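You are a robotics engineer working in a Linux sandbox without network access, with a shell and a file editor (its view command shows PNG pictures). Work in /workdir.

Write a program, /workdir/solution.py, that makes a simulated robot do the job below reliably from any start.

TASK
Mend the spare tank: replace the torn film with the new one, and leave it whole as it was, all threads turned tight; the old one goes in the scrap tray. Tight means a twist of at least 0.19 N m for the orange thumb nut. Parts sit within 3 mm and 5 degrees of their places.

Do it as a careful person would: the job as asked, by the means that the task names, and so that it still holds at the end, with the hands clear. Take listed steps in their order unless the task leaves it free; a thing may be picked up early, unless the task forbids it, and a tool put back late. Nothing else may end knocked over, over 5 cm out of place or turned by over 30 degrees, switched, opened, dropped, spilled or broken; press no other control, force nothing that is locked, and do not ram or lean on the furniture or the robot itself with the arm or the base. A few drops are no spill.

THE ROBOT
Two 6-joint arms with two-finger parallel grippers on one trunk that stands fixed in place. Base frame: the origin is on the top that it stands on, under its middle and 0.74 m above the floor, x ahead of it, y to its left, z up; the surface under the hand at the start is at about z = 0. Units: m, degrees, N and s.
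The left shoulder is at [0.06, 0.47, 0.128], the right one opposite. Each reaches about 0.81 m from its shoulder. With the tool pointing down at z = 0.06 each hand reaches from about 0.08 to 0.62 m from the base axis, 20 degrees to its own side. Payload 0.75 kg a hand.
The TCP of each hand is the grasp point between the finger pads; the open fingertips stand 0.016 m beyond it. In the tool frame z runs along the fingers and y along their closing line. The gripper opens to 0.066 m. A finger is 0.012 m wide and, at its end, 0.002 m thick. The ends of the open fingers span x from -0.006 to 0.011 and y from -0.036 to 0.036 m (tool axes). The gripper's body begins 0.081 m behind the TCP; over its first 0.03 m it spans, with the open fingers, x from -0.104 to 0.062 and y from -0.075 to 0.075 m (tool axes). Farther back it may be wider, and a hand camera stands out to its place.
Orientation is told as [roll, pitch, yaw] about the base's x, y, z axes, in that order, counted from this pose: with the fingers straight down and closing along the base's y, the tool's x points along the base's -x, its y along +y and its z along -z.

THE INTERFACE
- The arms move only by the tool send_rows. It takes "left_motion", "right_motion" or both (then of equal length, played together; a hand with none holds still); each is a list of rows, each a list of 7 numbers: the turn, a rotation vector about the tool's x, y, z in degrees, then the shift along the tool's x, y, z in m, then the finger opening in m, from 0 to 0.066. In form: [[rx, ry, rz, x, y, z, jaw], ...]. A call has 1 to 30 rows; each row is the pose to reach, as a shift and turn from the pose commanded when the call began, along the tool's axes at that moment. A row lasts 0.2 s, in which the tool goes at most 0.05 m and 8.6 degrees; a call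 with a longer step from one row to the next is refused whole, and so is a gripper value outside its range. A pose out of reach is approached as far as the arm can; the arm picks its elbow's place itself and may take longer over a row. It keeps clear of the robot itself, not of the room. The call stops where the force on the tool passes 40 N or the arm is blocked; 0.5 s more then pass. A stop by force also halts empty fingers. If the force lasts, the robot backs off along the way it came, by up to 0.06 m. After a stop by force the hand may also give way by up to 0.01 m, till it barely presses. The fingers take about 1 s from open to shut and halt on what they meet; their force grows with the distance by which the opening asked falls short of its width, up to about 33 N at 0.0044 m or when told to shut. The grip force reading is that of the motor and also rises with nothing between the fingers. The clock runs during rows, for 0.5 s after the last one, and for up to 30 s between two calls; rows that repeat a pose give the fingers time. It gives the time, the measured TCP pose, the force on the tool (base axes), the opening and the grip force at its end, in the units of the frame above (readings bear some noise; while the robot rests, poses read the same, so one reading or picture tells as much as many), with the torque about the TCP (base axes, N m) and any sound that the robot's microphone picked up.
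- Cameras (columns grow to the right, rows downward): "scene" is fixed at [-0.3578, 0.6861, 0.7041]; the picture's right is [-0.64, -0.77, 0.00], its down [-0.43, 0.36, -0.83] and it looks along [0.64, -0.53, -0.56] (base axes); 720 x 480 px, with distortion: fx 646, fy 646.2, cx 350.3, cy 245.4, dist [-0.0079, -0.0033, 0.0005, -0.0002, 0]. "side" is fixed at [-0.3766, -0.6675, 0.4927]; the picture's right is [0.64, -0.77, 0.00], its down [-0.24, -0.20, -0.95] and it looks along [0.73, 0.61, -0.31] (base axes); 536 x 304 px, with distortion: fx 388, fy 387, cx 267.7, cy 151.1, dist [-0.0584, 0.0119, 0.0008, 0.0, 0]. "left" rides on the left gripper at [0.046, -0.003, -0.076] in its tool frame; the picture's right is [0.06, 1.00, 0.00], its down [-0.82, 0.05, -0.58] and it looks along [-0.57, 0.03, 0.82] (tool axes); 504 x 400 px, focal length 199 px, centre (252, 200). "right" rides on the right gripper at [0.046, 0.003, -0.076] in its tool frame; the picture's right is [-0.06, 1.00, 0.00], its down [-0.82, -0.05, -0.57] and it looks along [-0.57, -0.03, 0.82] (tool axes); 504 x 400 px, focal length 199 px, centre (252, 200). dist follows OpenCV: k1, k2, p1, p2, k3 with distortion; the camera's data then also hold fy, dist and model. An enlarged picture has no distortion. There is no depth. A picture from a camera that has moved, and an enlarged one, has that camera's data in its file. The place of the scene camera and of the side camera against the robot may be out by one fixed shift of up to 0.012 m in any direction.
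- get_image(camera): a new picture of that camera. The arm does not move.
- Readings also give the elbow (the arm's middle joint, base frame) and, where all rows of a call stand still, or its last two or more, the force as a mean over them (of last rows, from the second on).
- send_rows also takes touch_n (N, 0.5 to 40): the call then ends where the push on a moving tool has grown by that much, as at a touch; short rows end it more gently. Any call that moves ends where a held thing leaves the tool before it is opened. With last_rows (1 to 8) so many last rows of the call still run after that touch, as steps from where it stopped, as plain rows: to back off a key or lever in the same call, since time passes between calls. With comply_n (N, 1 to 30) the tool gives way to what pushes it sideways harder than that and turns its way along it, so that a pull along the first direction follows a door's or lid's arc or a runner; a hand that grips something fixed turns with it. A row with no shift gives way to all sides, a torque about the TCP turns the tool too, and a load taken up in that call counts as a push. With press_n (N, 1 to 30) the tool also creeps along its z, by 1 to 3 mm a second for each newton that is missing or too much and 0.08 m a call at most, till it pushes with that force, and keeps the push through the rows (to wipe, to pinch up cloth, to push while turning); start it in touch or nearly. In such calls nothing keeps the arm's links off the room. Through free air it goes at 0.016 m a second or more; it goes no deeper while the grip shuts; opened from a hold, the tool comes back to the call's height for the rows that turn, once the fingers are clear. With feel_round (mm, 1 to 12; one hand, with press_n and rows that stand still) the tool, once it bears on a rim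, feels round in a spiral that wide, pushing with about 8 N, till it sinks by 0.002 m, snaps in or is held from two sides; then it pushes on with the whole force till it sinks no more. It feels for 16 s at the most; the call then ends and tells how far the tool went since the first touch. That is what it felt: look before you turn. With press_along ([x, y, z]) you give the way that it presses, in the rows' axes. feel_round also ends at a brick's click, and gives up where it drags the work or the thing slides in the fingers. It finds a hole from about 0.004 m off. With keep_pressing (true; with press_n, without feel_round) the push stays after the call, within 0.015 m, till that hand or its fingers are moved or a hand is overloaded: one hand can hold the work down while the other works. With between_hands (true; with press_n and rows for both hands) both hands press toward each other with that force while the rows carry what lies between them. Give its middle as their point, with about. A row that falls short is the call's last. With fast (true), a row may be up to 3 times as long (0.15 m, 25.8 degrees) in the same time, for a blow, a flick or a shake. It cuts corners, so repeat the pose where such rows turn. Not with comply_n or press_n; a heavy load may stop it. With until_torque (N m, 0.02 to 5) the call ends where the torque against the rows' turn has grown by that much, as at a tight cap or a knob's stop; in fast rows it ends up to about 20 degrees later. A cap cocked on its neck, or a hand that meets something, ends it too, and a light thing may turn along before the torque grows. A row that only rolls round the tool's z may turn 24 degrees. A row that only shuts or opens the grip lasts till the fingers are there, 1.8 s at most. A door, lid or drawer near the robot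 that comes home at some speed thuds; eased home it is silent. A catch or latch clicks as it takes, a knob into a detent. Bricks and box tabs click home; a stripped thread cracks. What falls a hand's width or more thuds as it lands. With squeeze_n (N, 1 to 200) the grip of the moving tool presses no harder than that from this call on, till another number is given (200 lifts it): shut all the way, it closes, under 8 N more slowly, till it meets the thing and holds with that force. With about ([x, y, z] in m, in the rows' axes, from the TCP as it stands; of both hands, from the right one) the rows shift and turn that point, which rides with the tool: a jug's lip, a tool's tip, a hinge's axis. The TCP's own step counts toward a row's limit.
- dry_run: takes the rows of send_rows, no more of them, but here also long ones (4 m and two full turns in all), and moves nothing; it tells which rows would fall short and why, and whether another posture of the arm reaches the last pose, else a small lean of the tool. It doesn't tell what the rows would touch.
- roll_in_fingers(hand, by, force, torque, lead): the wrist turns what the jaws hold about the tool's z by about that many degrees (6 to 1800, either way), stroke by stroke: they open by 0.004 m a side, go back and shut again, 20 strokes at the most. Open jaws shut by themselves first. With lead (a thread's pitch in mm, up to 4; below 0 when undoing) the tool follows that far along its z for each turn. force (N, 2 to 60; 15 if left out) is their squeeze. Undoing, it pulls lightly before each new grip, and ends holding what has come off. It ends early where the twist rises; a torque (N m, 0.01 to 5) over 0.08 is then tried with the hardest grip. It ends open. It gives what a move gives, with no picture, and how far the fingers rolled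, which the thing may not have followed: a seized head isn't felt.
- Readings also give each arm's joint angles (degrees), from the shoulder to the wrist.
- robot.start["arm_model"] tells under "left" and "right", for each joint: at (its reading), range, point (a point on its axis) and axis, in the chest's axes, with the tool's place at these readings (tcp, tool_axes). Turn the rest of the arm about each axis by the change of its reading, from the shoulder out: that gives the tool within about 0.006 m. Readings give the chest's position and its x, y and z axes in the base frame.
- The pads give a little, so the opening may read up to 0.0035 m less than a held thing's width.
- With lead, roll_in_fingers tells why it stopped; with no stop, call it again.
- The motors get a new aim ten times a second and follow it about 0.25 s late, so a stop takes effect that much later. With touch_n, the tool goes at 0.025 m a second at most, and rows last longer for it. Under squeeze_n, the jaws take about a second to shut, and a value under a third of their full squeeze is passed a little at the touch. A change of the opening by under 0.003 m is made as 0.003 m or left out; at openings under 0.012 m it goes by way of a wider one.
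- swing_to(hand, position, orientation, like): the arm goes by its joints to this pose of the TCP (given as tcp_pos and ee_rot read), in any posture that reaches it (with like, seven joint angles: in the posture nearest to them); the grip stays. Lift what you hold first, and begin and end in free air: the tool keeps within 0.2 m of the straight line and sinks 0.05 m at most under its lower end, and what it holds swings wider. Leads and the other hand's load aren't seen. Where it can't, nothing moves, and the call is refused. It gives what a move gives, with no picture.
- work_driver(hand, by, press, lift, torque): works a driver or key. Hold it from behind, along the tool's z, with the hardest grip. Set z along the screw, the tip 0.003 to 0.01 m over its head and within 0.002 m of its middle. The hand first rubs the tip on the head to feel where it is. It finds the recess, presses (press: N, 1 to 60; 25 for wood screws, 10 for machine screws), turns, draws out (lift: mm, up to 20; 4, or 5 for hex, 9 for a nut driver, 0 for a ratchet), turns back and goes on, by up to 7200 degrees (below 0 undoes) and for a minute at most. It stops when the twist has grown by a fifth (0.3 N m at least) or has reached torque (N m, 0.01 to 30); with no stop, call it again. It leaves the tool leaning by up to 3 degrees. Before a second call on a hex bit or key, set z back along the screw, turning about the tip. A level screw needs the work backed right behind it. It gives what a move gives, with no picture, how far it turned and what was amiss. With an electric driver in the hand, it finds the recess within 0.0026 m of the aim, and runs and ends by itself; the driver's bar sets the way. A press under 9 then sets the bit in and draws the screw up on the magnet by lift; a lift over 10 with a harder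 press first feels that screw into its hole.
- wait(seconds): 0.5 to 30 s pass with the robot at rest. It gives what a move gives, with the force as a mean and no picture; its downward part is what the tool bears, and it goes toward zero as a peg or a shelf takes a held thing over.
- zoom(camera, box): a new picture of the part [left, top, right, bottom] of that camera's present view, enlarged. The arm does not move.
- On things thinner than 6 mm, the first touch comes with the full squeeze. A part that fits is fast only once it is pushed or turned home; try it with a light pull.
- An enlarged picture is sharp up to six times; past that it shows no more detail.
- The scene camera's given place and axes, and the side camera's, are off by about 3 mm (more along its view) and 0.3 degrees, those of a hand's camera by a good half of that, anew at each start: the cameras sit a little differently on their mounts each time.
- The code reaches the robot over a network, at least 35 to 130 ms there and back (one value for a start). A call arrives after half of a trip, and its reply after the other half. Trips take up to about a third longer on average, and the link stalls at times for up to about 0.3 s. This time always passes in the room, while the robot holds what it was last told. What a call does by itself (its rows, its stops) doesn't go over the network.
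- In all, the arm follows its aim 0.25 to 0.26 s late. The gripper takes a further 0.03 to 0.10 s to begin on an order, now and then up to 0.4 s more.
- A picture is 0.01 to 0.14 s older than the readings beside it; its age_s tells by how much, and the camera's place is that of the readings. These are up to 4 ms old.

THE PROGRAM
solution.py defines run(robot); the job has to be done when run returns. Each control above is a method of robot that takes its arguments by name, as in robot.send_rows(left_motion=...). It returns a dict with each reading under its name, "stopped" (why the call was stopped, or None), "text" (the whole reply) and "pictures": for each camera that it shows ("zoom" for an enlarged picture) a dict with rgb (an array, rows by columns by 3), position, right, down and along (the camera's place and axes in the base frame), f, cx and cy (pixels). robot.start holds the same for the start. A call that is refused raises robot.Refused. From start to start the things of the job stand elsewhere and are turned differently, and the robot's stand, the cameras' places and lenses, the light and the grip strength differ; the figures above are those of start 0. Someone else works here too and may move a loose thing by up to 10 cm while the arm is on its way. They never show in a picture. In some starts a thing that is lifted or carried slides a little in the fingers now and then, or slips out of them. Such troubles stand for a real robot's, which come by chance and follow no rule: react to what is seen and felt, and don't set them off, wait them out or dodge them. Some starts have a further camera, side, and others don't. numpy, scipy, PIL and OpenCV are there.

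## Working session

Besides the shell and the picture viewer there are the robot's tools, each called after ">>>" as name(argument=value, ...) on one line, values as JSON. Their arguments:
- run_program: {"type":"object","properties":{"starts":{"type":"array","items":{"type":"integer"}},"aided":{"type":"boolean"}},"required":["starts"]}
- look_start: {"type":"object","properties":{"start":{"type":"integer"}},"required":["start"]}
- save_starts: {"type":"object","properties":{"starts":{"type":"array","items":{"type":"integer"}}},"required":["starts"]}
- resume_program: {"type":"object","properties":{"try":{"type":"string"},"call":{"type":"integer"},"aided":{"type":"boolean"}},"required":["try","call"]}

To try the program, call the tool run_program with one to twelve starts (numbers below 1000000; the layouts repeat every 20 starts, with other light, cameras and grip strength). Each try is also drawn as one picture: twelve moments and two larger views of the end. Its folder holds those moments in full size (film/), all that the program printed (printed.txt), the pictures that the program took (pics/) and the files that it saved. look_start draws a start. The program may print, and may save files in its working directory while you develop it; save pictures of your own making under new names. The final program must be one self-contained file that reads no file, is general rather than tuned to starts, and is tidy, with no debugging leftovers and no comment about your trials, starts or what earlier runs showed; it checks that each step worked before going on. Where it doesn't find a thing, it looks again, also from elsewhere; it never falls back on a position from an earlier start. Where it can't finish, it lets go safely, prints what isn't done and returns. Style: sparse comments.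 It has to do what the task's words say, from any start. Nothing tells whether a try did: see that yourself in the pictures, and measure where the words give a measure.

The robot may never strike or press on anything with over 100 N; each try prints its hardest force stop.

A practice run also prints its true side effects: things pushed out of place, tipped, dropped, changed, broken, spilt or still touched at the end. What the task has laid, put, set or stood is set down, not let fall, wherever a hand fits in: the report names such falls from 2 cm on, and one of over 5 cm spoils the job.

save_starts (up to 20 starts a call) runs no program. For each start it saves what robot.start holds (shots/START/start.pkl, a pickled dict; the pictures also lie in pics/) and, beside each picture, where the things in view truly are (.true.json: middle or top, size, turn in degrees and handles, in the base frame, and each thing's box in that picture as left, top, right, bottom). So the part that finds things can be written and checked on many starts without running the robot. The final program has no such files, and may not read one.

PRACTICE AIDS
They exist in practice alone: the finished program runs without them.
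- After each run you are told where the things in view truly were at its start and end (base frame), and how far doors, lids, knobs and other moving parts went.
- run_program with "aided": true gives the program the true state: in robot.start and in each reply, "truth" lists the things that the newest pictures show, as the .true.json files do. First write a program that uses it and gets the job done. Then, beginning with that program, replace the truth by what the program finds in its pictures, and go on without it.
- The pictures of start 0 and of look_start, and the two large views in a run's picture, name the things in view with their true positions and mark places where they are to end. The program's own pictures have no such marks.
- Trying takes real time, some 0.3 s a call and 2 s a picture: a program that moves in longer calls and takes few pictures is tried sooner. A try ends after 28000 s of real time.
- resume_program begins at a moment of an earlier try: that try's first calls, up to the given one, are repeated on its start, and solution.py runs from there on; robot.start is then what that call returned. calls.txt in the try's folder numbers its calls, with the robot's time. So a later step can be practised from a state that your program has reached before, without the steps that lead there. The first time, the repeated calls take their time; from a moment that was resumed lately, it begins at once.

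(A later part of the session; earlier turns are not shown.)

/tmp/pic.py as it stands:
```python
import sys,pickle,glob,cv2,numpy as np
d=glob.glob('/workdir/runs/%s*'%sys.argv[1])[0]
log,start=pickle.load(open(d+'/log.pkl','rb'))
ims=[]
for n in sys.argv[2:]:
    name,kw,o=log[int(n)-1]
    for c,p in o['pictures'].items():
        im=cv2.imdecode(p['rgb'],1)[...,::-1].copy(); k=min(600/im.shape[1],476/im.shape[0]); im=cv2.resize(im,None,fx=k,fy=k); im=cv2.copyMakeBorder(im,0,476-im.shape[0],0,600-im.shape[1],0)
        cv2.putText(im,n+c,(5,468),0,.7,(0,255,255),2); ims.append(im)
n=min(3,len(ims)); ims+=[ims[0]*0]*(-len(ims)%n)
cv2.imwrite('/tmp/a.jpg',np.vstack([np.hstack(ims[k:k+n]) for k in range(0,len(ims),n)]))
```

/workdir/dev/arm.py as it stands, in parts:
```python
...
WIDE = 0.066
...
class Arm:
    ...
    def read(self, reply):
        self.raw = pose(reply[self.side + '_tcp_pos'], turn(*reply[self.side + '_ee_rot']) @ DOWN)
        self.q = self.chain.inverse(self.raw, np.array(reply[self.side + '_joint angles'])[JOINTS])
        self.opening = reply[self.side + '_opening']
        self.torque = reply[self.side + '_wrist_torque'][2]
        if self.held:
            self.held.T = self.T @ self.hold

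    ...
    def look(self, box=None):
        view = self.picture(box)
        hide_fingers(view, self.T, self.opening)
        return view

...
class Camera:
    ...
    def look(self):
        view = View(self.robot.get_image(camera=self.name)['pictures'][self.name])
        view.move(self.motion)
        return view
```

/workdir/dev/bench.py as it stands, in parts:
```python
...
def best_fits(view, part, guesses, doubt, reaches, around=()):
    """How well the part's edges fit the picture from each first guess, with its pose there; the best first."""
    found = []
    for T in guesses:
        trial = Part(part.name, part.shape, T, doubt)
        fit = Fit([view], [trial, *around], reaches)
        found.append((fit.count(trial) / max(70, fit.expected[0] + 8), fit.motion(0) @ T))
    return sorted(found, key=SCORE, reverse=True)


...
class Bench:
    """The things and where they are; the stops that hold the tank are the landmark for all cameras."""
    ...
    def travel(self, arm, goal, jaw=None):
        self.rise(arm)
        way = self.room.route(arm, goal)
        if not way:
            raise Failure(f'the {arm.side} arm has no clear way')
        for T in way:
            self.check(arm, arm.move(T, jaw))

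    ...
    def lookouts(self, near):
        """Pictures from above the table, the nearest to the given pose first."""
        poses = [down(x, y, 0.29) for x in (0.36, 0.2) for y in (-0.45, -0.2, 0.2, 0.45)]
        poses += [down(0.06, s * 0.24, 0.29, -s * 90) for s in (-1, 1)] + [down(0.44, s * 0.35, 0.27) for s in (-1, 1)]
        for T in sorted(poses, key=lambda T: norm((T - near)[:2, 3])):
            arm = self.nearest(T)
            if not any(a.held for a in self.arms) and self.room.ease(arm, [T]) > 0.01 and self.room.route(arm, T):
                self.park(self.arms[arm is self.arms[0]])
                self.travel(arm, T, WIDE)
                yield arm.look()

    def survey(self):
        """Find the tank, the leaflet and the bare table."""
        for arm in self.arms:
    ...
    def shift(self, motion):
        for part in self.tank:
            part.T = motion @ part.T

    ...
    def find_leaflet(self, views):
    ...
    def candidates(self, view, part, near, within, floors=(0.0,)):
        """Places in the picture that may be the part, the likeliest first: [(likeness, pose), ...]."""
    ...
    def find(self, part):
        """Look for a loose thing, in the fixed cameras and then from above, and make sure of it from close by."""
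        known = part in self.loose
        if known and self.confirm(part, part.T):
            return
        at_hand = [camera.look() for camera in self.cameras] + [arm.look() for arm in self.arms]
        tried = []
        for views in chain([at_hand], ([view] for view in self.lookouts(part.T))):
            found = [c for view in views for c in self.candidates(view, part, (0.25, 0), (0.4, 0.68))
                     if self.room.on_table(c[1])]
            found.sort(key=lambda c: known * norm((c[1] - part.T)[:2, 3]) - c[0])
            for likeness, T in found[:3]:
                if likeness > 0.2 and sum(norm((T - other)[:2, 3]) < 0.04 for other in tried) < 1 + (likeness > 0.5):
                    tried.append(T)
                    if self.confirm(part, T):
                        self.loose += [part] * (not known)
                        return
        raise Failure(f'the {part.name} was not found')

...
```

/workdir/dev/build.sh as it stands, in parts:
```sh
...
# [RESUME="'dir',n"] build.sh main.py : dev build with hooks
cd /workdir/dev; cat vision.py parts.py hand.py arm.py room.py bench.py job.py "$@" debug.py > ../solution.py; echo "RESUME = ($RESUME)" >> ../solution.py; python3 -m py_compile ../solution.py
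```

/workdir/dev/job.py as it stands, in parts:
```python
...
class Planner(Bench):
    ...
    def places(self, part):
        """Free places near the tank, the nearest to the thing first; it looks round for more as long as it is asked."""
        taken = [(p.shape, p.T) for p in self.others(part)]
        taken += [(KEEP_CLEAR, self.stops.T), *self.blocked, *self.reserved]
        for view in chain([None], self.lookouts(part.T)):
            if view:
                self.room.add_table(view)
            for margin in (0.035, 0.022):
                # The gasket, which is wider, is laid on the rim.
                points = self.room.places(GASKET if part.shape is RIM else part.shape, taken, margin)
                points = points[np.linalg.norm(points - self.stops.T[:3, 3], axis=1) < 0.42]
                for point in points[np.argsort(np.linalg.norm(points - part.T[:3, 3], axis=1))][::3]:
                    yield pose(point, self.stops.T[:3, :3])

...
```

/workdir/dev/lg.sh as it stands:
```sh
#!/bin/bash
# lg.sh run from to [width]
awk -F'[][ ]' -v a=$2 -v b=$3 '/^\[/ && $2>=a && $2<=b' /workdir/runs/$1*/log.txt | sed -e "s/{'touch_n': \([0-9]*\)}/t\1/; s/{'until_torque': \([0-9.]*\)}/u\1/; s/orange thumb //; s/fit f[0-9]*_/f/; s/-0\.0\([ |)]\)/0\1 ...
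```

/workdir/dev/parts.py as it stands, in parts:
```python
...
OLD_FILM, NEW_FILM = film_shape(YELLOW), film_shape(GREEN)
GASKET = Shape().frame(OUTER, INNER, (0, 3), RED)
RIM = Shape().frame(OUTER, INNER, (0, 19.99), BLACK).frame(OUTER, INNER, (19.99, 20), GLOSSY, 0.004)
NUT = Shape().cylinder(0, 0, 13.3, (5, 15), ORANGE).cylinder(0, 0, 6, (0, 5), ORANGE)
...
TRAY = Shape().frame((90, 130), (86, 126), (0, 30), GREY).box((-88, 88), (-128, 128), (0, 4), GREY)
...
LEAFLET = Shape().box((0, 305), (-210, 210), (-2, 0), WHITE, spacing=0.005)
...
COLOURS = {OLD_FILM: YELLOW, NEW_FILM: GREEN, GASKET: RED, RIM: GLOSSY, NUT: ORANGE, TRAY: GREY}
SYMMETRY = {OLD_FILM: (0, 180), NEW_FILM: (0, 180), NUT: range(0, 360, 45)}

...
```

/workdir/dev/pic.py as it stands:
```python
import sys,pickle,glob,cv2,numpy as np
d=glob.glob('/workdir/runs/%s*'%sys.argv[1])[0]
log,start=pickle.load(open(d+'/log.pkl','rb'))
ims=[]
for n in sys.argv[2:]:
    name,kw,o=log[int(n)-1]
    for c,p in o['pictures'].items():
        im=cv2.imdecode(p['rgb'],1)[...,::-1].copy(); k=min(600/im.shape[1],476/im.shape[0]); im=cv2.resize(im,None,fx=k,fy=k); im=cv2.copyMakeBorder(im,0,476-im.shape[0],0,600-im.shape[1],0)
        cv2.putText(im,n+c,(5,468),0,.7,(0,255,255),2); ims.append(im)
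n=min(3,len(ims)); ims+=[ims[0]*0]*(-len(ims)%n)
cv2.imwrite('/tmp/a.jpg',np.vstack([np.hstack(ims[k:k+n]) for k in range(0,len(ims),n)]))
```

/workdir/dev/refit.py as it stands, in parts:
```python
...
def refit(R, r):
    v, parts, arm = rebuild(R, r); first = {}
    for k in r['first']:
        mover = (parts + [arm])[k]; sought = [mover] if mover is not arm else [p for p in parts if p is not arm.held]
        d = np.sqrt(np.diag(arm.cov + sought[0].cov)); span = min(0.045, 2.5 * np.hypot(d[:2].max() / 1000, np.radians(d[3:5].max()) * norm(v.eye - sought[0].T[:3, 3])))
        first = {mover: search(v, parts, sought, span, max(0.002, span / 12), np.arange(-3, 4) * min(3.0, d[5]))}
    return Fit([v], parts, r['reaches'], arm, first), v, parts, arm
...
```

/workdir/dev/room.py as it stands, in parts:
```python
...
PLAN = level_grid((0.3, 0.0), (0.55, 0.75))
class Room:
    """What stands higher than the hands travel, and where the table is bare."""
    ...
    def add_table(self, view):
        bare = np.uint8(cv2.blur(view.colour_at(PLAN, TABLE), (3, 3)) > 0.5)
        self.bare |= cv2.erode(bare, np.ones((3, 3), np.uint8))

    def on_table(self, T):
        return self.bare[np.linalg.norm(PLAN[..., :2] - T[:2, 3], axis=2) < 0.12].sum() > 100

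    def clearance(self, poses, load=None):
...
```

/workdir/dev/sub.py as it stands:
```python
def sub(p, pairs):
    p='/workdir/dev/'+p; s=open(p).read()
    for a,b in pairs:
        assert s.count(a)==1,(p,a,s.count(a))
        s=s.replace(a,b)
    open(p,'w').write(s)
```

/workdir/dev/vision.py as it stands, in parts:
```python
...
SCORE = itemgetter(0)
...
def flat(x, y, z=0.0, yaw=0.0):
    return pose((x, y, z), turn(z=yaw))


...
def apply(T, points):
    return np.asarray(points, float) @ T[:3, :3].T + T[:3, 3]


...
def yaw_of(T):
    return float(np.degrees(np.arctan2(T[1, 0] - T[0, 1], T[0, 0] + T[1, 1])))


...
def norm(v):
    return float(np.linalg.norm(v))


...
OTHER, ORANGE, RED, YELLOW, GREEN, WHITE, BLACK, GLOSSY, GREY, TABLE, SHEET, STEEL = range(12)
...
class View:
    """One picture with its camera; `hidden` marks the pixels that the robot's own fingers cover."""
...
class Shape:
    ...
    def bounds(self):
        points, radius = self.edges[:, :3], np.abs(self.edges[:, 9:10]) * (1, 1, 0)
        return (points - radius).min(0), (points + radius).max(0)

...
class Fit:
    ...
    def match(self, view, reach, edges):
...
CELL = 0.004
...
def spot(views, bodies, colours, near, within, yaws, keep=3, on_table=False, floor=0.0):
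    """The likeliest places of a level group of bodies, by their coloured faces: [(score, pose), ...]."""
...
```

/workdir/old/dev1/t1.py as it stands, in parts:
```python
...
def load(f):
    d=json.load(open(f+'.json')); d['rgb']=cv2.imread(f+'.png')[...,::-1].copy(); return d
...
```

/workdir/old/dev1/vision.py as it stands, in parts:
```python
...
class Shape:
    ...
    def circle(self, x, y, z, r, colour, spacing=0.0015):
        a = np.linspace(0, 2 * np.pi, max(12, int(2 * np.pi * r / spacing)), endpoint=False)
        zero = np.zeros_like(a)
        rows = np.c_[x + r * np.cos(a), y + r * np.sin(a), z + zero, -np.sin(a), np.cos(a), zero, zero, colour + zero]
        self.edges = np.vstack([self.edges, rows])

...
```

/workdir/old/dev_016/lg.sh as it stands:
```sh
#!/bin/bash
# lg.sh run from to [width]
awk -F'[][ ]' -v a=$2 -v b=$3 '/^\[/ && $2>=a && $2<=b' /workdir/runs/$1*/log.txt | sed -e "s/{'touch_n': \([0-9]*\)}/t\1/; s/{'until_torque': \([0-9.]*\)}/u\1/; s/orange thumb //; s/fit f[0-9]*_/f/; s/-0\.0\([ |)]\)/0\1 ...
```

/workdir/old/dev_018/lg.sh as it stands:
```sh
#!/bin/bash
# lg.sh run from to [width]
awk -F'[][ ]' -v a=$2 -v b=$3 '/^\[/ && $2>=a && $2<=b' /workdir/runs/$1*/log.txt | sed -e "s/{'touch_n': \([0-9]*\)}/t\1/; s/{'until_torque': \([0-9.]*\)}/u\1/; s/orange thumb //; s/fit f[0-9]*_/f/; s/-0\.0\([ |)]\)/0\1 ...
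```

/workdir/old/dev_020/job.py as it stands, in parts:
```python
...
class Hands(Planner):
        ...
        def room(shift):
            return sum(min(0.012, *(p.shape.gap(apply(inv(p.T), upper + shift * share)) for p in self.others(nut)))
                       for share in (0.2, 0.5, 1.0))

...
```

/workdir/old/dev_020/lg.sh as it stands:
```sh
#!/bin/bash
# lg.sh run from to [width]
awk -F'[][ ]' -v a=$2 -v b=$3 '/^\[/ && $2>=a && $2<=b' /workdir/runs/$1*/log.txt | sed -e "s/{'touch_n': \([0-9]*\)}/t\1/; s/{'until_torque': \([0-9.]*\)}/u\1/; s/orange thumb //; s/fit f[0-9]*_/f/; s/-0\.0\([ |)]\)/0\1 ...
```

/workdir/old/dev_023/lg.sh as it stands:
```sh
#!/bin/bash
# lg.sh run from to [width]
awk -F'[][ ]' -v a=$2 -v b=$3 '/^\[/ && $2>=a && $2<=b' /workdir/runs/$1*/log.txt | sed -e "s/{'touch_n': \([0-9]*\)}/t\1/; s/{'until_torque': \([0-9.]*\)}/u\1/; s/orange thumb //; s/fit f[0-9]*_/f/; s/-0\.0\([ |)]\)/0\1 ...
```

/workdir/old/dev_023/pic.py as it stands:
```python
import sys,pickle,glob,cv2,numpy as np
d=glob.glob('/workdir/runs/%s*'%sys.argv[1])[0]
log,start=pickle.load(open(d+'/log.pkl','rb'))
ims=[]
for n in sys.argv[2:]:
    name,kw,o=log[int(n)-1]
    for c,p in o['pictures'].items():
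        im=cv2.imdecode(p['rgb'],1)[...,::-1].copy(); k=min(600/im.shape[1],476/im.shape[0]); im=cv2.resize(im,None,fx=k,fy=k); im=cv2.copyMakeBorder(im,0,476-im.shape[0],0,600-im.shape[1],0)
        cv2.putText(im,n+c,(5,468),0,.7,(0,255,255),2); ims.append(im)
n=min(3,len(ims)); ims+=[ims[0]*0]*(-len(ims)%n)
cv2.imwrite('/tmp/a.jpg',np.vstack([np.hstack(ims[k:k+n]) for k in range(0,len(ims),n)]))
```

```bash
cd /workdir; dev/lg.sh 026_start208 8 34 170 | grep -v "send\|TRUTH"; echo; dev/lg.sh 026_start209 7 42 170 | grep -v "TRUTH" | cut -c1-170
```

```text
[9 10s] f003 <genexpr><register stop 61/135 plat 6/6 torn 54/60 gask 47/62 rim 272/356 nut 83/88 nut 79/81 nut 75/79 nut 65/65 arm [3.44 6.12 0.02 -0.36 1.21 0.32]
[9 10s] f004 <genexpr><register stop 61/135 plat 6/6 torn 54/60 gask 47/62 rim 272/356 nut 83/88 nut 78/81 nut 75/79 nut 65/65 arm [3.45 6.12 0.02 -0.36 1.21 0.32]
[11 14s] f005 <genexpr><register stop 36/67 plat 1/1 torn 46/58 gask 13/30 rim 215/328 nut 56/62 nut 33/38 nut 73/79 nut 67/67 arm [0.53 0.6 -0.03 -0.01 -0.12 0.26]
[11 14s] f006 <genexpr><register stop 36/67 plat 1/1 torn 46/58 gask 13/30 rim 215/328 nut 56/62 nut 33/38 nut 73/79 nut 67/67 arm [0.53 0.6 -0.03 -0.01 -0.12 0.26]
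[11 14s] f007 survey<prepare stop 34/160 torn 67/77 gask 68/87 rim 406/529 nut 77/78 nut 82/83 nut 76/79 nut 75/78 arm [-2.28 -3.17 0.35 -0.24 0. -0.03]
[11 14s] f008 survey<prepare stop 122/163 plat 0/1 torn 53/61 gask 85/96 rim 89/362 nut 50/76 nut 56/69 nut 65/71 nut 61/69 arm [-0.55 -3.53 -3.37 -0.06 0. 0.09]
[11 14s] f009 <genexpr><find_leaflet leaf 849/1412 (285.4 104.5 0|-0.1 -60.3 0) arm 
[11 14s] f010 <genexpr><find_leaflet leaf 610/1400 (285.5 57.2 0|0 -60.2 0.1) arm 
[11 14s] f011 <genexpr><find_leaflet leaf 673/1420 (285.7 141.9 0|0 -60.2 -0.1) arm 
[11 14s] f012 <genexpr><find_leaflet leaf 558/1390 (285.5 25.1 0|-0.1 -60.2 0.1) arm 
[11 14s] f013 <genexpr><find_leaflet leaf 564/1442 (285.8 192.1 0|0.0 -60.2 -0.2) arm 
[15 14s] f014 best_fits<candidates tray 123/184 (265.9 479.5 -1.4|-0.4 1.9 -0.4) arm 
[15 14s] f015 best_fits<candidates tray 12/166 (213.6 -275.0 0.3|0.1 0.2 41.3) arm 
[15 14s] f016 best_fits<candidates tray 29/158 (218.9 -293.7 -1.6|-0.3 0.3 55.4) arm 
[15 14s] f017 best_fits<candidates tray 44/234 (-24.9 465.9 -1.4|-0.2 1.1 53.7) arm 
[15 14s] f018 best_fits<candidates tray 19/172 (211.9 -348.1 -0.8|0 0 54.0) arm 
[15 14s] f019 best_fits<candidates tray 25/142 (324.7 -279.0 0|0 0 -29.2) arm 
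[18 27s] f020 best_fits<candidates tray 83/235 (70.7 448.1 -1.2|-0.3 -0.5 85.6) arm 
[18 27s] f021 best_fits<candidates tray 38/115 (216.6 -345.3 -0.8|-0.5 0 56.0) arm 
[20 32s] f022 <genexpr><register stop 13/157 plat 0/5 torn 0/59 gask 0/69 rim 34/374 nut 9/76 nut 4/77 nut 3/82 nut 2/89 arm [-1.76 -0.53 2.93 -0.54 0.06 -0.26]
[20 32s] f023 <genexpr><register stop 102/139 plat 3/3 torn 51/59 gask 63/70 rim 177/404 nut 72/77 nut 69/78 nut 43/47 nut 83/85 arm [6.29 -1.76 2.03 -1.71 -1.26 -5.02]
[22 36s] f024 <genexpr><register stop 87/91 torn 56/102 gask 23/53 rim 124/291 nut 73/75 nut 63/79 nut 62/73 nut 48/63 arm [0.08 -0.33 -0.54 0.13 -0.31 0.35]
[22 36s] f025 <genexpr><register stop 87/91 torn 55/101 gask 22/52 rim 126/291 nut 72/75 nut 62/79 nut 62/73 nut 48/63 arm [0.08 -0.32 -0.54 0.12 -0.31 0.35]
[24 41s] f026 best_fits<candidates tray 51/215 (211.2 -333.5 -2.0|0.3 0.2 65.1) arm 
[24 41s] f027 best_fits<candidates tray 54/194 (338.2 -304.8 0.4|-0.2 0.1 64.5) arm 
[24 41s] f028 best_fits<confirm tray 42/203 (205.2 -345.8 -2.4|0.3 0.2 65.0) arm 
[24 41s] f029 best_fits<confirm tray 41/203 (220.9 -353.2 -2.5|0.3 0.2 65.1) arm 
[24 41s] f030 best_fits<confirm tray 52/194 (179.9 -334.0 -2.6|0.5 0.3 65.3) arm 
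[24 41s] f031 best_fits<confirm tray 42/203 (205.2 -346.2 -1.9|0.3 0.2 65.1) arm 
[24 41s] f032 best_fits<confirm tray 42/203 (221.1 -353.8 -1.6|0.3 0.1 65.2) arm 
[24 41s] f033 best_fits<confirm tray 53/193 (179.4 -334.6 -1.7|0.4 0.2 65.5) arm 
[24 41s] f034 best_fits<confirm tray 10/207 arm 
[24 41s] f035 best_fits<confirm tray 10/204 (235.4 -322.8 -2.1|0.3 0.1 65.9) arm 
[24 41s] f036 best_fits<confirm tray 20/207 (193.9 -303.6 -2.2|0.3 0.2 66.3) arm 
[26 46s] f037 best_fits<candidates tray 33/208 (216.6 -327.4 -0.4|-0.2 0 60.8) arm 
[26 46s] f038 best_fits<candidates tray 29/172 (87.0 -440.0 1.5|0.4 -0.3 -43.6) arm 
[26 46s] f039 best_fits<confirm tray 33/208 (214.8 -327.8 -0.2|-0.2 0 61.8) arm 
[26 46s] f040 best_fits<confirm tray 24/208 (233.7 -337.7 -0.4|-0.2 0 61.8) arm 
[26 46s] f041 best_fits<confirm tray 29/178 (204.4 -321.9 -0.1|-0.3 0 61.2) arm 
[26 46s] f042 best_fits<confirm tray 43/220 (202.8 -343.3 -0.8|-0.2 0.1 65.0) arm 
[26 46s] f043 best_fits<confirm tray 35/220 (224.8 -353.6 -0.3|-0.2 0 64.9) arm 
[26 46s] f044 best_fits<confirm tray 40/173 (190.2 -337.4 -0.4|-0.2 0 64.9) arm 
[26 46s] f045 best_fits<confirm tray 9/198 (224.7 -306.4 -0.3|-0.2 0 62.8) arm 
[26 46s] f046 best_fits<confirm tray 3/200 (245.7 -319.6 -0.3|-0.1 0 60.2) arm 
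[26 46s] f047 best_fits<confirm tray 11/173 (214.0 -302.9 -0.1|-0.2 0 60.4) arm 
[29 53s] f048 best_fits<candidates tray 45/234 (220.0 -298.5 0.9|0.3 -0.1 60.1) arm 
[29 53s] f049 best_fits<candidates tray 34/162 (-135.4 -300.7 -0.2|0.9 0.2 -29.4) arm 
[32 60s] f050 best_fits<candidates tray 11/196 (242.0 -257.4 0.1|-0.1 0 60.5) arm 
[32 60s] f051 best_fits<candidates tray 44/49 (370.5 26.7 0.3|0 0 0) arm 

[9 12s] send l 10 [150.2 125.1 196.3] [0.5 0.4 0.4] F [0.1 1.7 -0.8] Tz -0.02 op 66.0 0.2 travel<use
[10 12s] f003 <genexpr><register stop 121/155 plat 4/4 torn 53/60 gask 52/60 rim 265/391 (138.2 56.3 15.0|0.0 0 0) nut 87/89 nut 78/80 nut 77/77 nut 71/71 arm [4.12 4.7 1
[10 12s] f004 <genexpr><register stop 121/155 plat 4/4 torn 53/60 gask 52/60 rim 265/391 (138.2 56.3 15.0|0.0 0 0) nut 87/89 nut 78/80 nut 77/77 nut 71/71 arm [4.12 4.71 
[11 16s] send l 5 [151.8 130.3 131.4] [0.4 0.7 0.4] F [-0.6 -0.6 1.0] Tz 0.02 op 66.0 0.1 travel<use
[12 16s] f005 <genexpr><register stop 70/82 plat 2/2 torn 55/83 gask 17/39 rim 154/300 nut 58/65 nut 54/60 nut 80/80 nut 73/73 arm [-0.61 0.24 -0.34 -0.11 -0.1 -0.01]
[12 16s] f006 <genexpr><register stop 70/82 plat 2/2 torn 55/83 gask 17/39 rim 154/300 nut 58/65 nut 54/60 nut 80/80 nut 73/73 arm [-0.61 0.24 -0.34 -0.11 -0.1 -0.01]
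[12 16s] f007 survey<prepare stop 27/159 plat 2/2 torn 74/76 gask 47/80 rim 191/425 nut 76/80 nut 72/77 nut 67/82 nut 65/75 arm [1.25 -0.5 -3.37 -0.07 -0.1 0.02]
[12 16s] f008 survey<prepare stop 92/157 plat 0/7 torn 68/72 gask 83/85 rim 267/430 nut 49/65 nut 55/73 nut 51/68 nut 49/70 arm [-0.81 -2.42 -4.66 -0.04 0.03 -0.22]
[12 16s] f009 <genexpr><find_leaflet leaf 969/1516 (261.5 39.1 0|0.3 -60.2 1.6) arm 
[12 16s] f010 <genexpr><find_leaflet leaf 733/1514 (262.7 7.1 0|0 -60.2 1.4) arm 
[12 16s] f011 <genexpr><find_leaflet leaf 735/1514 (260.9 76.8 0|0.0 -60.2 1.4) arm 
[12 16s] f012 <genexpr><find_leaflet leaf 667/1514 (264.0 -46.4 0|0 -60.2 1.4) arm 
[12 16s] f013 <genexpr><find_leaflet leaf 603/1514 (259.7 125.1 0|0.1 -60.2 1.5) arm 
[16 16s] f014 best_fits<candidates tray 80/210 (270.3 433.5 -1.1|-0.2 0.7 1.1) arm 
[16 16s] f015 best_fits<candidates tray 10/234 (129.1 -238.9 -1.0|0.3 0.1 65.9) arm 
[16 16s] f016 best_fits<candidates tray 139/234 (269.9 424.1 -1.6|-0.3 1.3 -0.4) arm 
[16 16s] f017 best_fits<candidates tray 68/234 (-7.9 -497.8 -0.6|-0.1 0.2 -90.5) arm 
[16 16s] f018 best_fits<candidates tray 8/68 (375.9 -120.3 0|0 0 -66.2) arm 
[17 24s] send l 11 [200.1 350.7 231.4] [-0.2 0.3 0.9] F [-1.1 -0.7 -1.4] Tz 0.04 op 66.0 0 travel<park
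[18 29s] send r 19 [59.7 -239. 287.4] [0.0 0.5 89.9] F [0.7 -0.6 -2.0] Tz -0.04 op 66.0 0.1 travel<lookouts
[19 29s] f019 best_fits<candidates tray 113/209 (211.8 413.3 -1.9|-1.1 1.5 1.2) arm 
[19 29s] f020 best_fits<candidates tray 36/234 (-62.7 516.1 -0.7|-0.2 -0.3 -67.8) arm 
[20 34s] send r 19 [199.7 -350.6 229.2] [-0.2 0.1 0.2] F [0.2 -0.2 1.3] Tz 0.02 op 66.0 0.1 travel<park
[21 38s] send l 19 [60.7 239.9 290.2] [-0.4 0.9 -89.4] F [0.0 1.4 -1.6] Tz 0.03 op 66.0 0 travel<lookouts
[22 38s] f021 best_fits<candidates tray 32/34 (268.2 431.2 -2.5|0.6 1.2 0.8) arm 
[22 38s] f022 best_fits<candidates tray 38/191 (-12.3 -531.5 -0.3|-0.2 -0.9 72.5) arm 
[23 43s] send l 19 [200.9 348.9 230.3] [0.4 0.8 0.5] F [0.4 -0.4 -0.3] Tz -0.02 op 66.0 0 travel<park
[24 46s] send r 8 [199.1 -200.7 288.7] [0.1 0.1 -0.2] F [-0.5 -2.2 -0.8] Tz 0 op 66.0 0 travel<lookouts
[25 46s] f023 best_fits<candidates tray 8/86 (56.1 -204.7 -0.1|0.0 0 53.4) arm 
[26 48s] send r 8 [201.1 -349.1 234.2] [0.7 -0.8 0.0] F [1.3 2.0 1.1] Tz 0.02 op 66.0 0.1 travel<park
[27 50s] send l 8 [198.5 200.6 292.8] [0.0 0.4 0.5] F [-0.5 1.5 -2.0] Tz -0.04 op 66.0 0 travel<lookouts
[28 50s] f024 best_fits<candidates tray 161/175 (268.2 431.4 -2.0|-0.2 0 0) arm 
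[28 50s] f025 best_fits<candidates arm 
[29 53s] send l 8 [199.5 349.4 234.8] [-0.3 -0.2 0.7] F [0.9 -1.4 1.7] Tz 0.07 op 66.0 0.1 travel<park
[30 56s] send r 10 [359.5 -199.9 285.5] [-0.5 0.3 0.0] F [-3.0 -2.3 -2.6] Tz 0.03 op 66.0 0 travel<lookouts
[32 59s] send r 10 [200.1 -349.2 233. ] [0.5 -0.4 0.1] F [1.2 -0.1 1.7] Tz -0.05 op 66.0 0 travel<park
[33 62s] send l 10 [361.2 200.1 287.7] [0.0 0.7 0.7] F [-1.5 2.5 -1.4] Tz -0.06 op 66.0 0 travel<lookouts
[34 62s] f026 best_fits<candidates tray 83/120 (290.3 431.4 -1.5|-0.6 -0.2 -0.2) arm 
[34 62s] f027 best_fits<candidates tray 11/91 (287.4 544.1 0.1|0.1 0 5.3) arm 
[35 65s] send l 10 [200.6 351.5 233. ] [-0.6 0 0.7] F [1.5 -1.3 0.2] Tz 0.05 op 66.0 0 travel<park
[36 67s] send r 9 [360.6 -448.8 287. ] [-0.1 0.8 -0.3] F [-1.9 0.3 -1.5] Tz -0.05 op 66.0 0 travel<lookouts
[38 70s] send r 9 [200.8 -350.5 232.2] [0.4 -0.5 0.1] F [1.7 0.2 1.0] Tz 0.03 op 66.0 0 travel<park
[39 72s] send l 9 [360.4 445.9 288. ] [0.0 1.4 0.5] F [-1.3 -0.4 -1.3] Tz 0.01 op 66.0 0.1 travel<lookouts
[40 72s] f028 best_fits<candidates tray 97/129 (289.1 431.1 -2.1|0.0 -0.1 -0.1) arm 
[40 72s] f029 best_fits<candidates tray 0/170 arm 
[40 72s] GAVE UP Traceback (most recent call last):
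[41 76s] send l 9 [199.9 350.3 236. ] [-0.3 0.2 0.5] F [2.0 -0.4 0.5] Tz -0.04 op 66.0 0.1 travel<park
[41 76s] real time 65 cpu 11
```

```bash
cd /workdir; python3 dev/pic.py 026_start209 7 8 13 15 19 25 31 37 40
```

```text
(no output)
```

View /tmp/a.jpg

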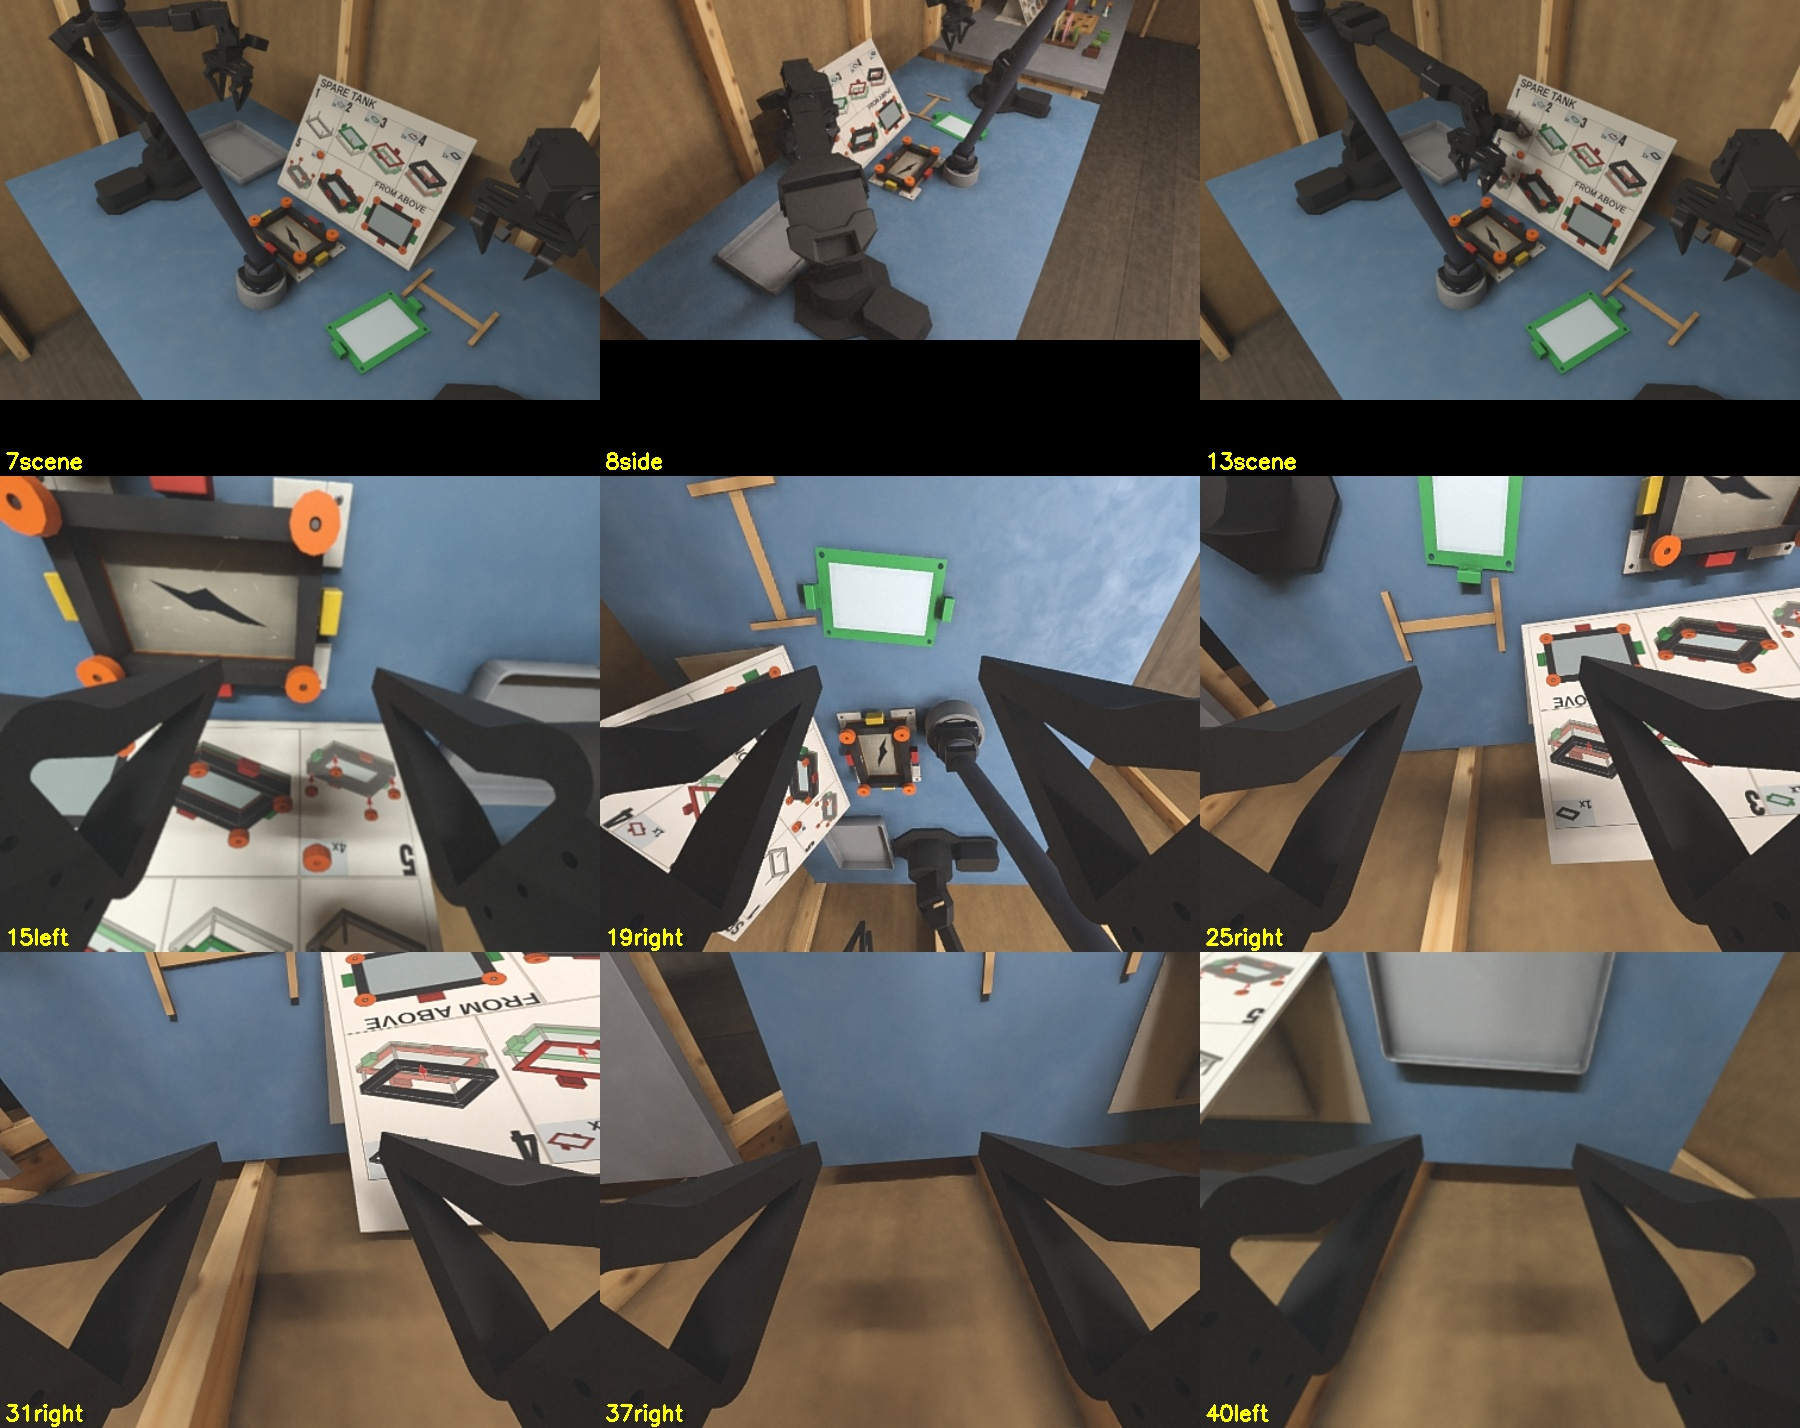

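```bash
cd /workdir; dev/lg.sh 026_start208 33 75 150 | grep  "confirm\|STEP\|CARRY\|go_over" | head -30; cat > /tmp/b.py <<'E'
import sys,pickle,glob
sys.argv=['x']
exec(open('/workdir/dev/refit.py').read().split("if __name__")[0])
for f in('arm','room','bench'): exec(open('/workdir/dev/%s.py'%f).read())
ims=[]
for run,xy in(('026_start208',(.265,.48)),('026_start209',(.265,.43))):
    log,start=pickle.load(open('/workdir/runs/%s/log.pkl'%run,'rb')); room=Room()
    for o in [start]+[o for _,_,o in log[:8]]:
        for c,p in o['pictures'].items():
            if c in('scene','side'): room.add_table(View(dict(p,rgb=cv2.imdecode(p['rgb'],1))))
    print(run,[int(room.bare[np.linalg.norm(PLAN[...,:2]-xy,axis=2)<r].sum()) for r in(.12,.16,.2,.26)])
    im=cv2.cvtColor(room.bare*200,cv2.COLOR_GRAY2BGR); cv2.circle(im,tuple(np.int32((np.array(xy)-PLAN[0,0,:2])/CELL)),30,(0,0,255)); ims.append(im)
cv2.imwrite('/tmp/a.jpg',cv2.resize(np.hstack(ims),None,fx=1.5,fy=1.5))
E
python3 /tmp/b.py
```

```text
[34 68s] send l 19 [368.2 107. 270.5] [-0.6 -1.1 -89.1] F [-2.4 3.1 -3.5] Tz 0.05 op 66.1 0 travel<go_over
[47 95s] send r 19 [362. -98. 271.1] [-0.7 2.2 85.1] F [-3.2 -3.2 -2.2] Tz -0.04 op 66.1 0 travel<go_over
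[48 95s] f061 best_fits<confirm tray 45/50 arm 
[48 95s] f062 best_fits<confirm tray 10/68 arm 
[48 95s] f063 best_fits<confirm tray 5/28 (380.4 47.9 0.1|0.0 0 -0.9) arm 
[48 95s] f064 best_fits<confirm tray 29/111 (360.4 30.0 0.1|0.0 0 -0.7) arm 
[48 95s] f065 best_fits<confirm tray 0/125 arm 
[48 95s] f066 best_fits<confirm tray 0/96 arm 
[48 95s] f067 best_fits<confirm tray 49/59 (404.7 29.4 0.3|0 0 -0.6) arm 
[48 95s] f068 best_fits<confirm tray 15/71 (404.1 9.5 0.3|0.0 -0.1 -0.4) arm 
[48 95s] f069 best_fits<confirm tray 6/36 (403.1 49.1 0.3|0 0 0.3) arm 
[53 100s] send r 11 [262.7 -335. 223.6] [-1.2 1.6 61.7] F [1.5 2.0 0.7] Tz -0.05 op 66.1 0.2 travel<go_over
[54 100s] STEP taking the nuts off
[54 100s] CARRY nut left 0.4687031874274344 (89.6 35.5 54.0|0 0 0.0)
026_start208 [47, 471, 1273, 3226]
026_start209 [8, 638, 2469, 5631]
```

View /tmp/a.jpg

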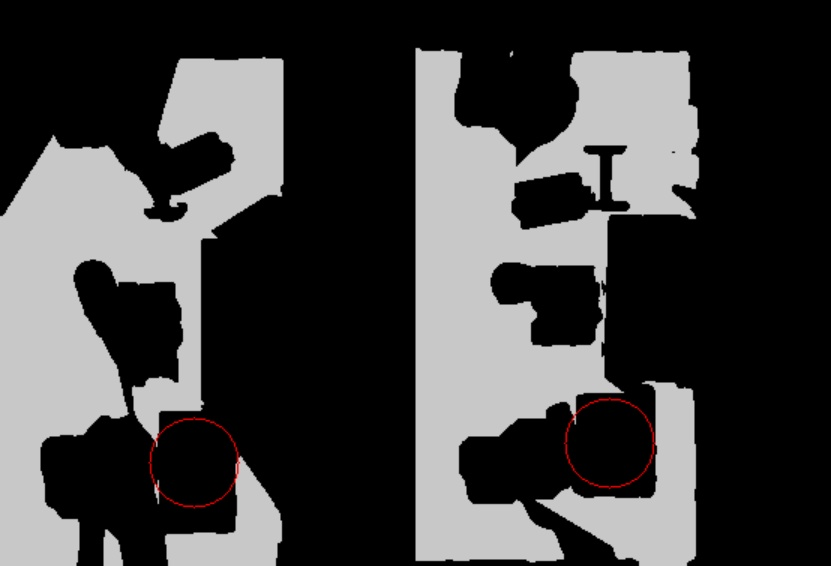

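```bash
cd /workdir; python3 - <<'E'
import glob,re,collections,numpy as np
best=collections.defaultdict(dict)
for f in sorted(glob.glob('/workdir/runs/02[0-46]_*/log.txt')):
    for l in open(f):
        m=re.match(r'\[(\d+) \d+s\] fit \S+ best_fits?<(confirm|frame_pose) (\S+) (\d+)/(\d+)',l)
        if m:
            k=(f[14:26],m[1]); c,e=int(m[4]),int(m[5]); s=c/max(70,e+8)
            if s>best[m[3].strip()].get(k,(0,))[0]: best[m[3]][k]=(s,c,e)
for n,d in best.items():
    v=np.array([x for x in d.values() if x[0]>.46]); print(n,len(v),'count pct',np.percentile(v[:,1],[0,2,10,50,100]),'share',np.percentile(v[:,0],[0,2,10,50]).round(2))
    print('   ',sorted((x[1],x[2],k[0][-3:],k[1]) for k,x in d.items() if x[0]>.46)[:5])
E
```

```text
tray 56 count pct [ 49.  121.  177.5 194.  201. ] share [0.7  0.9  0.91 0.93]
    [(49, 59, '208', '48'), (121, 125, '108', '22'), (121, 126, '88/', '22'), (146, 152, '82/', '22'), (149, 156, '106', '42')]
new 72 count pct [462.   515.42 568.8  639.   890.  ] share [0.92 0.93 0.95 0.97]
    [(462, 480, '103', '366'), (515, 546, '93/', '343'), (516, 542, '99/', '397'), (551, 559, '100', '29'), (552, 563, '97/', '337')]
torn 26 count pct [552.  557.5 567.5 585.  700. ] share [0.87 0.87 0.88 0.91]
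    [(552, 602, '208', '1066'), (563, 641, '208', '958'), (567, 641, '208', '1617'), (568, 628, '103', '280'), (569, 641, '208', '1747')]
rim 28 count pct [ 439.    470.32  525.    644.   1016.  ] share [0.49 0.49 0.54 0.69]
    [(439, 882, '103', '202'), (497, 910, '98/', '206'), (518, 1054, '99/', '653'), (528, 914, '94/', '185'), (570, 904, '99/', '649')]
gask 26 count pct [458.  458.5 486.5 520.  543. ] share [0.83 0.83 0.9  0.95]
    [(458, 543, '99/', '280'), (459, 542, '98/', '254'), (483, 494, '103', '242'), (490, 507, '97/', '245'), (493, 543, '99/', '468')]
```

>>> save_starts(starts=[300,301,302,303,304,305,306,307,308,309,310,311,312,313,314,315,316,317,318,319])

```text
shots/300: start.pkl, pics/000_scene.true.json, pics/000_right.true.json, pics/000_left.true.json, pics/000_side.true.json
shots/301: start.pkl, pics/000_scene.true.json, pics/000_right.true.json, pics/000_left.true.json, pics/000_side.true.json
shots/302: start.pkl, pics/000_scene.true.json, pics/000_right.true.json, pics/000_left.true.json, pics/000_side.true.json
shots/303: start.pkl, pics/000_scene.true.json, pics/000_right.true.json, pics/000_left.true.json, pics/000_side.true.json
shots/304: start.pkl, pics/000_scene.true.json, pics/000_right.true.json, pics/000_left.true.json, pics/000_side.true.json
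shots/305: start.pkl, pics/000_scene.true.json, pics/000_right.true.json, pics/000_left.true.json, pics/000_side.true.json
shots/306: start.pkl, pics/000_scene.true.json, pics/000_right.true.json, pics/000_left.true.json, pics/000_side.true.json
shots/307: start.pkl, pics/000_scene.true.json, pics/000_right.true.json, pics/000_left.true.json, pics/000_side.true.json
shots/308: start.pkl, pics/000_scene.true.json, pics/000_right.true.json, pics/000_left.true.json, pics/000_side.true.json
shots/309: start.pkl, pics/000_scene.true.json, pics/000_right.true.json, pics/000_left.true.json, pics/000_side.true.json
shots/310: start.pkl, pics/000_scene.true.json, pics/000_right.true.json, pics/000_left.true.json, pics/000_side.true.json
shots/311: start.pkl, pics/000_scene.true.json, pics/000_right.true.json, pics/000_left.true.json, pics/000_side.true.json
shots/312: start.pkl, pics/000_scene.true.json, pics/000_right.true.json, pics/000_left.true.json, pics/000_side.true.json
shots/313: start.pkl, pics/000_scene.true.json, pics/000_right.true.json, pics/000_left.true.json, pics/000_side.true.json
shots/314: start.pkl, pics/000_scene.true.json, pics/000_right.true.json, pics/000_left.true.json, pics/000_side.true.json
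shots/315: start.pkl, pics/000_scene.true.json, pics/000_right.true.json, pics/000_left.true.json, pics/000_side.true.json
shots/316: start.pkl, pics/000_scene.true.json, pics/000_right.true.json, pics/000_left.true.json, pics/000_side.true.json
shots/317: start.pkl, pics/000_scene.true.json, pics/000_right.true.json, pics/000_left.true.json, pics/000_side.true.json
shots/318: start.pkl, pics/000_scene.true.json, pics/000_right.true.json, pics/000_left.true.json, pics/000_side.true.json
shots/319: start.pkl, pics/000_scene.true.json, pics/000_right.true.json, pics/000_left.true.json, pics/000_side.true.json
```

```bash
cd /workdir; cat > /tmp/e.py <<'E'
exec(open('/workdir/dev/sub.py').read())
sub('room.py',[("""    def on_table(self, T):
        return self.bare[np.linalg.norm(PLAN[..., :2] - T[:2, 3], axis=2) < 0.12].sum() > 100
""","""    def on_table(self, shape, T):
        \"\"\"Whether bare table has been seen round a thing.\"\"\"
        around = np.linalg.norm(PLAN[..., :2] - T[:2, 3], axis=2) < norm(shape.bounds()[1][:2]) + 0.1
        return self.bare[around].sum() > 100
""")])
sub('parts.py',[("SYMMETRY = ","FEWEST_EDGES = {OLD_FILM: 300, NEW_FILM: 300, GASKET: 300, RIM: 300, NUT: 70, TRAY: 170}\nSYMMETRY = ")])
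sub('bench.py',[("max(70, fit.expected[0] + 8)","max(FEWEST_EDGES[part.shape], fit.expected[0] + 8)"),
("self.room.on_table(c[1])","self.room.on_table(part.shape, c[1])"),
("""        for views in chain([at_hand], ([view] for view in self.lookouts(part.T))):
""","""        for views in chain([at_hand], ([view] for view in self.lookouts(part.T))):
"""),
("""                self.travel(arm, T, WIDE)
                yield arm.look()
""","""                self.travel(arm, T, WIDE)
                view = arm.look()
                self.room.add_table(view)
                yield view
""")])
sub('job.py',[("""        for view in chain([None], self.lookouts(part.T)):
            if view:
                self.room.add_table(view)
""","""        for _ in chain([None], self.lookouts(part.T)):
""")])
E
python3 /tmp/e.py; cat > dev/t24.py <<'E'
# the survey's perception on saved starts, from the fixed cameras' first pictures alone
import sys,pickle,json,glob,types
for f in('vision','parts','hand','arm','room','bench'): exec(open('/workdir/dev/%s.py'%f).read())
for s in sys.argv[1:]:
    start=pickle.load(open('/workdir/shots/%s/start.pkl'%s,'rb')); tr={}
    for f in glob.glob('/workdir/shots/%s/pics/*.true.json'%s):
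        j=json.load(open(f)); j=j if isinstance(j,list) else j.get('things',j)
        for t in j:
            if 'centre' in t: tr[t['name']]=np.array(t['centre'])
    b=Bench(types.SimpleNamespace(start=start)); b.lookouts=lambda near:iter(())
    views=[c.first for c in b.cameras]; bodies=[(p.shape,p.T) for p in b.tank]; out=[s,len(views)]; tank=tr['black tank rim'][:2]
    for v in views:
        score,T=spot([v],bodies,[ORANGE,RED,YELLOW],(0.25,0),(0.3,0.35),range(-30,31,6),1)[0]; e=norm(T[:2,3]-tank)*1000
        out.append('tank %.2f e%.0f%s'%(score,e,' <<<' if score>.42 and (e>25 or abs(yaw_of(T))>7) else ''))
    b.shift(flat(*tank))
    for v in views: b.room.add_table(v)
    b.find_leaflet(views)
    out.append('leaf e%.0f'%(norm(apply(b.room.leaflet.T,(.1525,0,0))[1:]-tr['leaflet'][1:])*1000) if b.room.leaflet else 'NO LEAFLET')
    for part,name in((b.tray,'scrap tray'),(b.new,'new film')):
        found=sorted((c for v in views for c in b.candidates(v,part,(0.25,0),(0.4,0.68))),key=SCORE,reverse=True)
        good=[c for c in found if name in tr and norm(c[1][:2,3]-tr[name][:2])<.06]; bad=[c for c in found if not any(c is g for g in good) and b.room.on_table(part.shape,c[1])]
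        out.append('%s %.2f%s/%.2f'%(name[-4:],good[0][0] if good else 0,' OFF<<<' if good and not b.room.on_table(part.shape,good[0][1]) else '',bad[0][0] if bad else 0))
    print(*out,flush=True)
E
(python3 dev/t24.py $(seq 300 309) > /tmp/o1 2>&1 &  python3 dev/t24.py $(seq 310 319) > /tmp/o2 2>&1; wait); cat /tmp/o1 /tmp/o2
```

```text
300 2 tank 0.88 e8 tank 0.65 e12 leaf e7 tray 0.73/0.30 film 0.97/0.18
301 2 tank 0.75 e15 tank 0.65 e6 leaf e6 tray 0.61/0.18 film 0.84/0.17
302 2 tank 0.89 e2 tank 0.71 e18 leaf e5 tray 0.84/0.25 film 0.92/0.17
303 2 tank 0.81 e18 tank 0.54 e15 leaf e4 tray 0.89/0.32 film 0.97/0.18
304 2 tank 0.92 e10 tank 0.88 e6 leaf e3 tray 0.74/0.12 film 0.85/0.16
305 2 tank 0.83 e12 tank 0.78 e13 leaf e3 tray 0.75/0.18 film 0.97/0.16
306 2 tank 0.92 e10 tank 0.78 e16 leaf e6 tray 0.75/0.16 film 0.98/0.18
307 2 tank 0.85 e15 tank 0.70 e20 leaf e4 tray 0.82/0.20 film 0.63/0.10
308 2 tank 0.65 e10 tank 0.64 e12 leaf e2 tray 0.64/0.33 film 0.94/0.08
309 2 tank 0.90 e4 tank 0.63 e8 leaf e1 tray 0.81/0.22 film 0.98/0.13
310 2 tank 0.81 e7 tank 0.68 e20 leaf e1 tray 0.72/0.04 film 0.93/0.17
311 2 tank 0.80 e13 tank 0.81 e10 leaf e9 tray 0.79/0.16 film 0.91/0.22
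312 2 tank 0.85 e2 tank 0.75 e18 leaf e2 tray 0.67/0.15 film 0.92/0.20
313 2 tank 0.89 e8 tank 0.59 e10 leaf e1 tray 0.72/0.12 film 0.95/0.17
314 2 tank 0.83 e8 tank 0.71 e9 leaf e6 tray 0.90/0.41 film 0.69/0.16
315 2 tank 0.88 e4 tank 0.80 e6 leaf e2 tray 0.71/0.28 film 0.89/0.19
316 2 tank 0.90 e8 tank 0.71 e14 leaf e6 tray 0.68/0.35 film 0.98/0.19
317 2 tank 0.79 e17 tank 0.84 e4 leaf e3 tray 0.61/0.14 film 0.97/0.18
318 2 tank 0.81 e4 tank 0.68 e13 leaf e7 tray 0.86/0.29 film 0.95/0.19
319 2 tank 0.69 e14 tank 0.87 e8 leaf e3 tray 0.78/0.18 film 0.97/0.11
```

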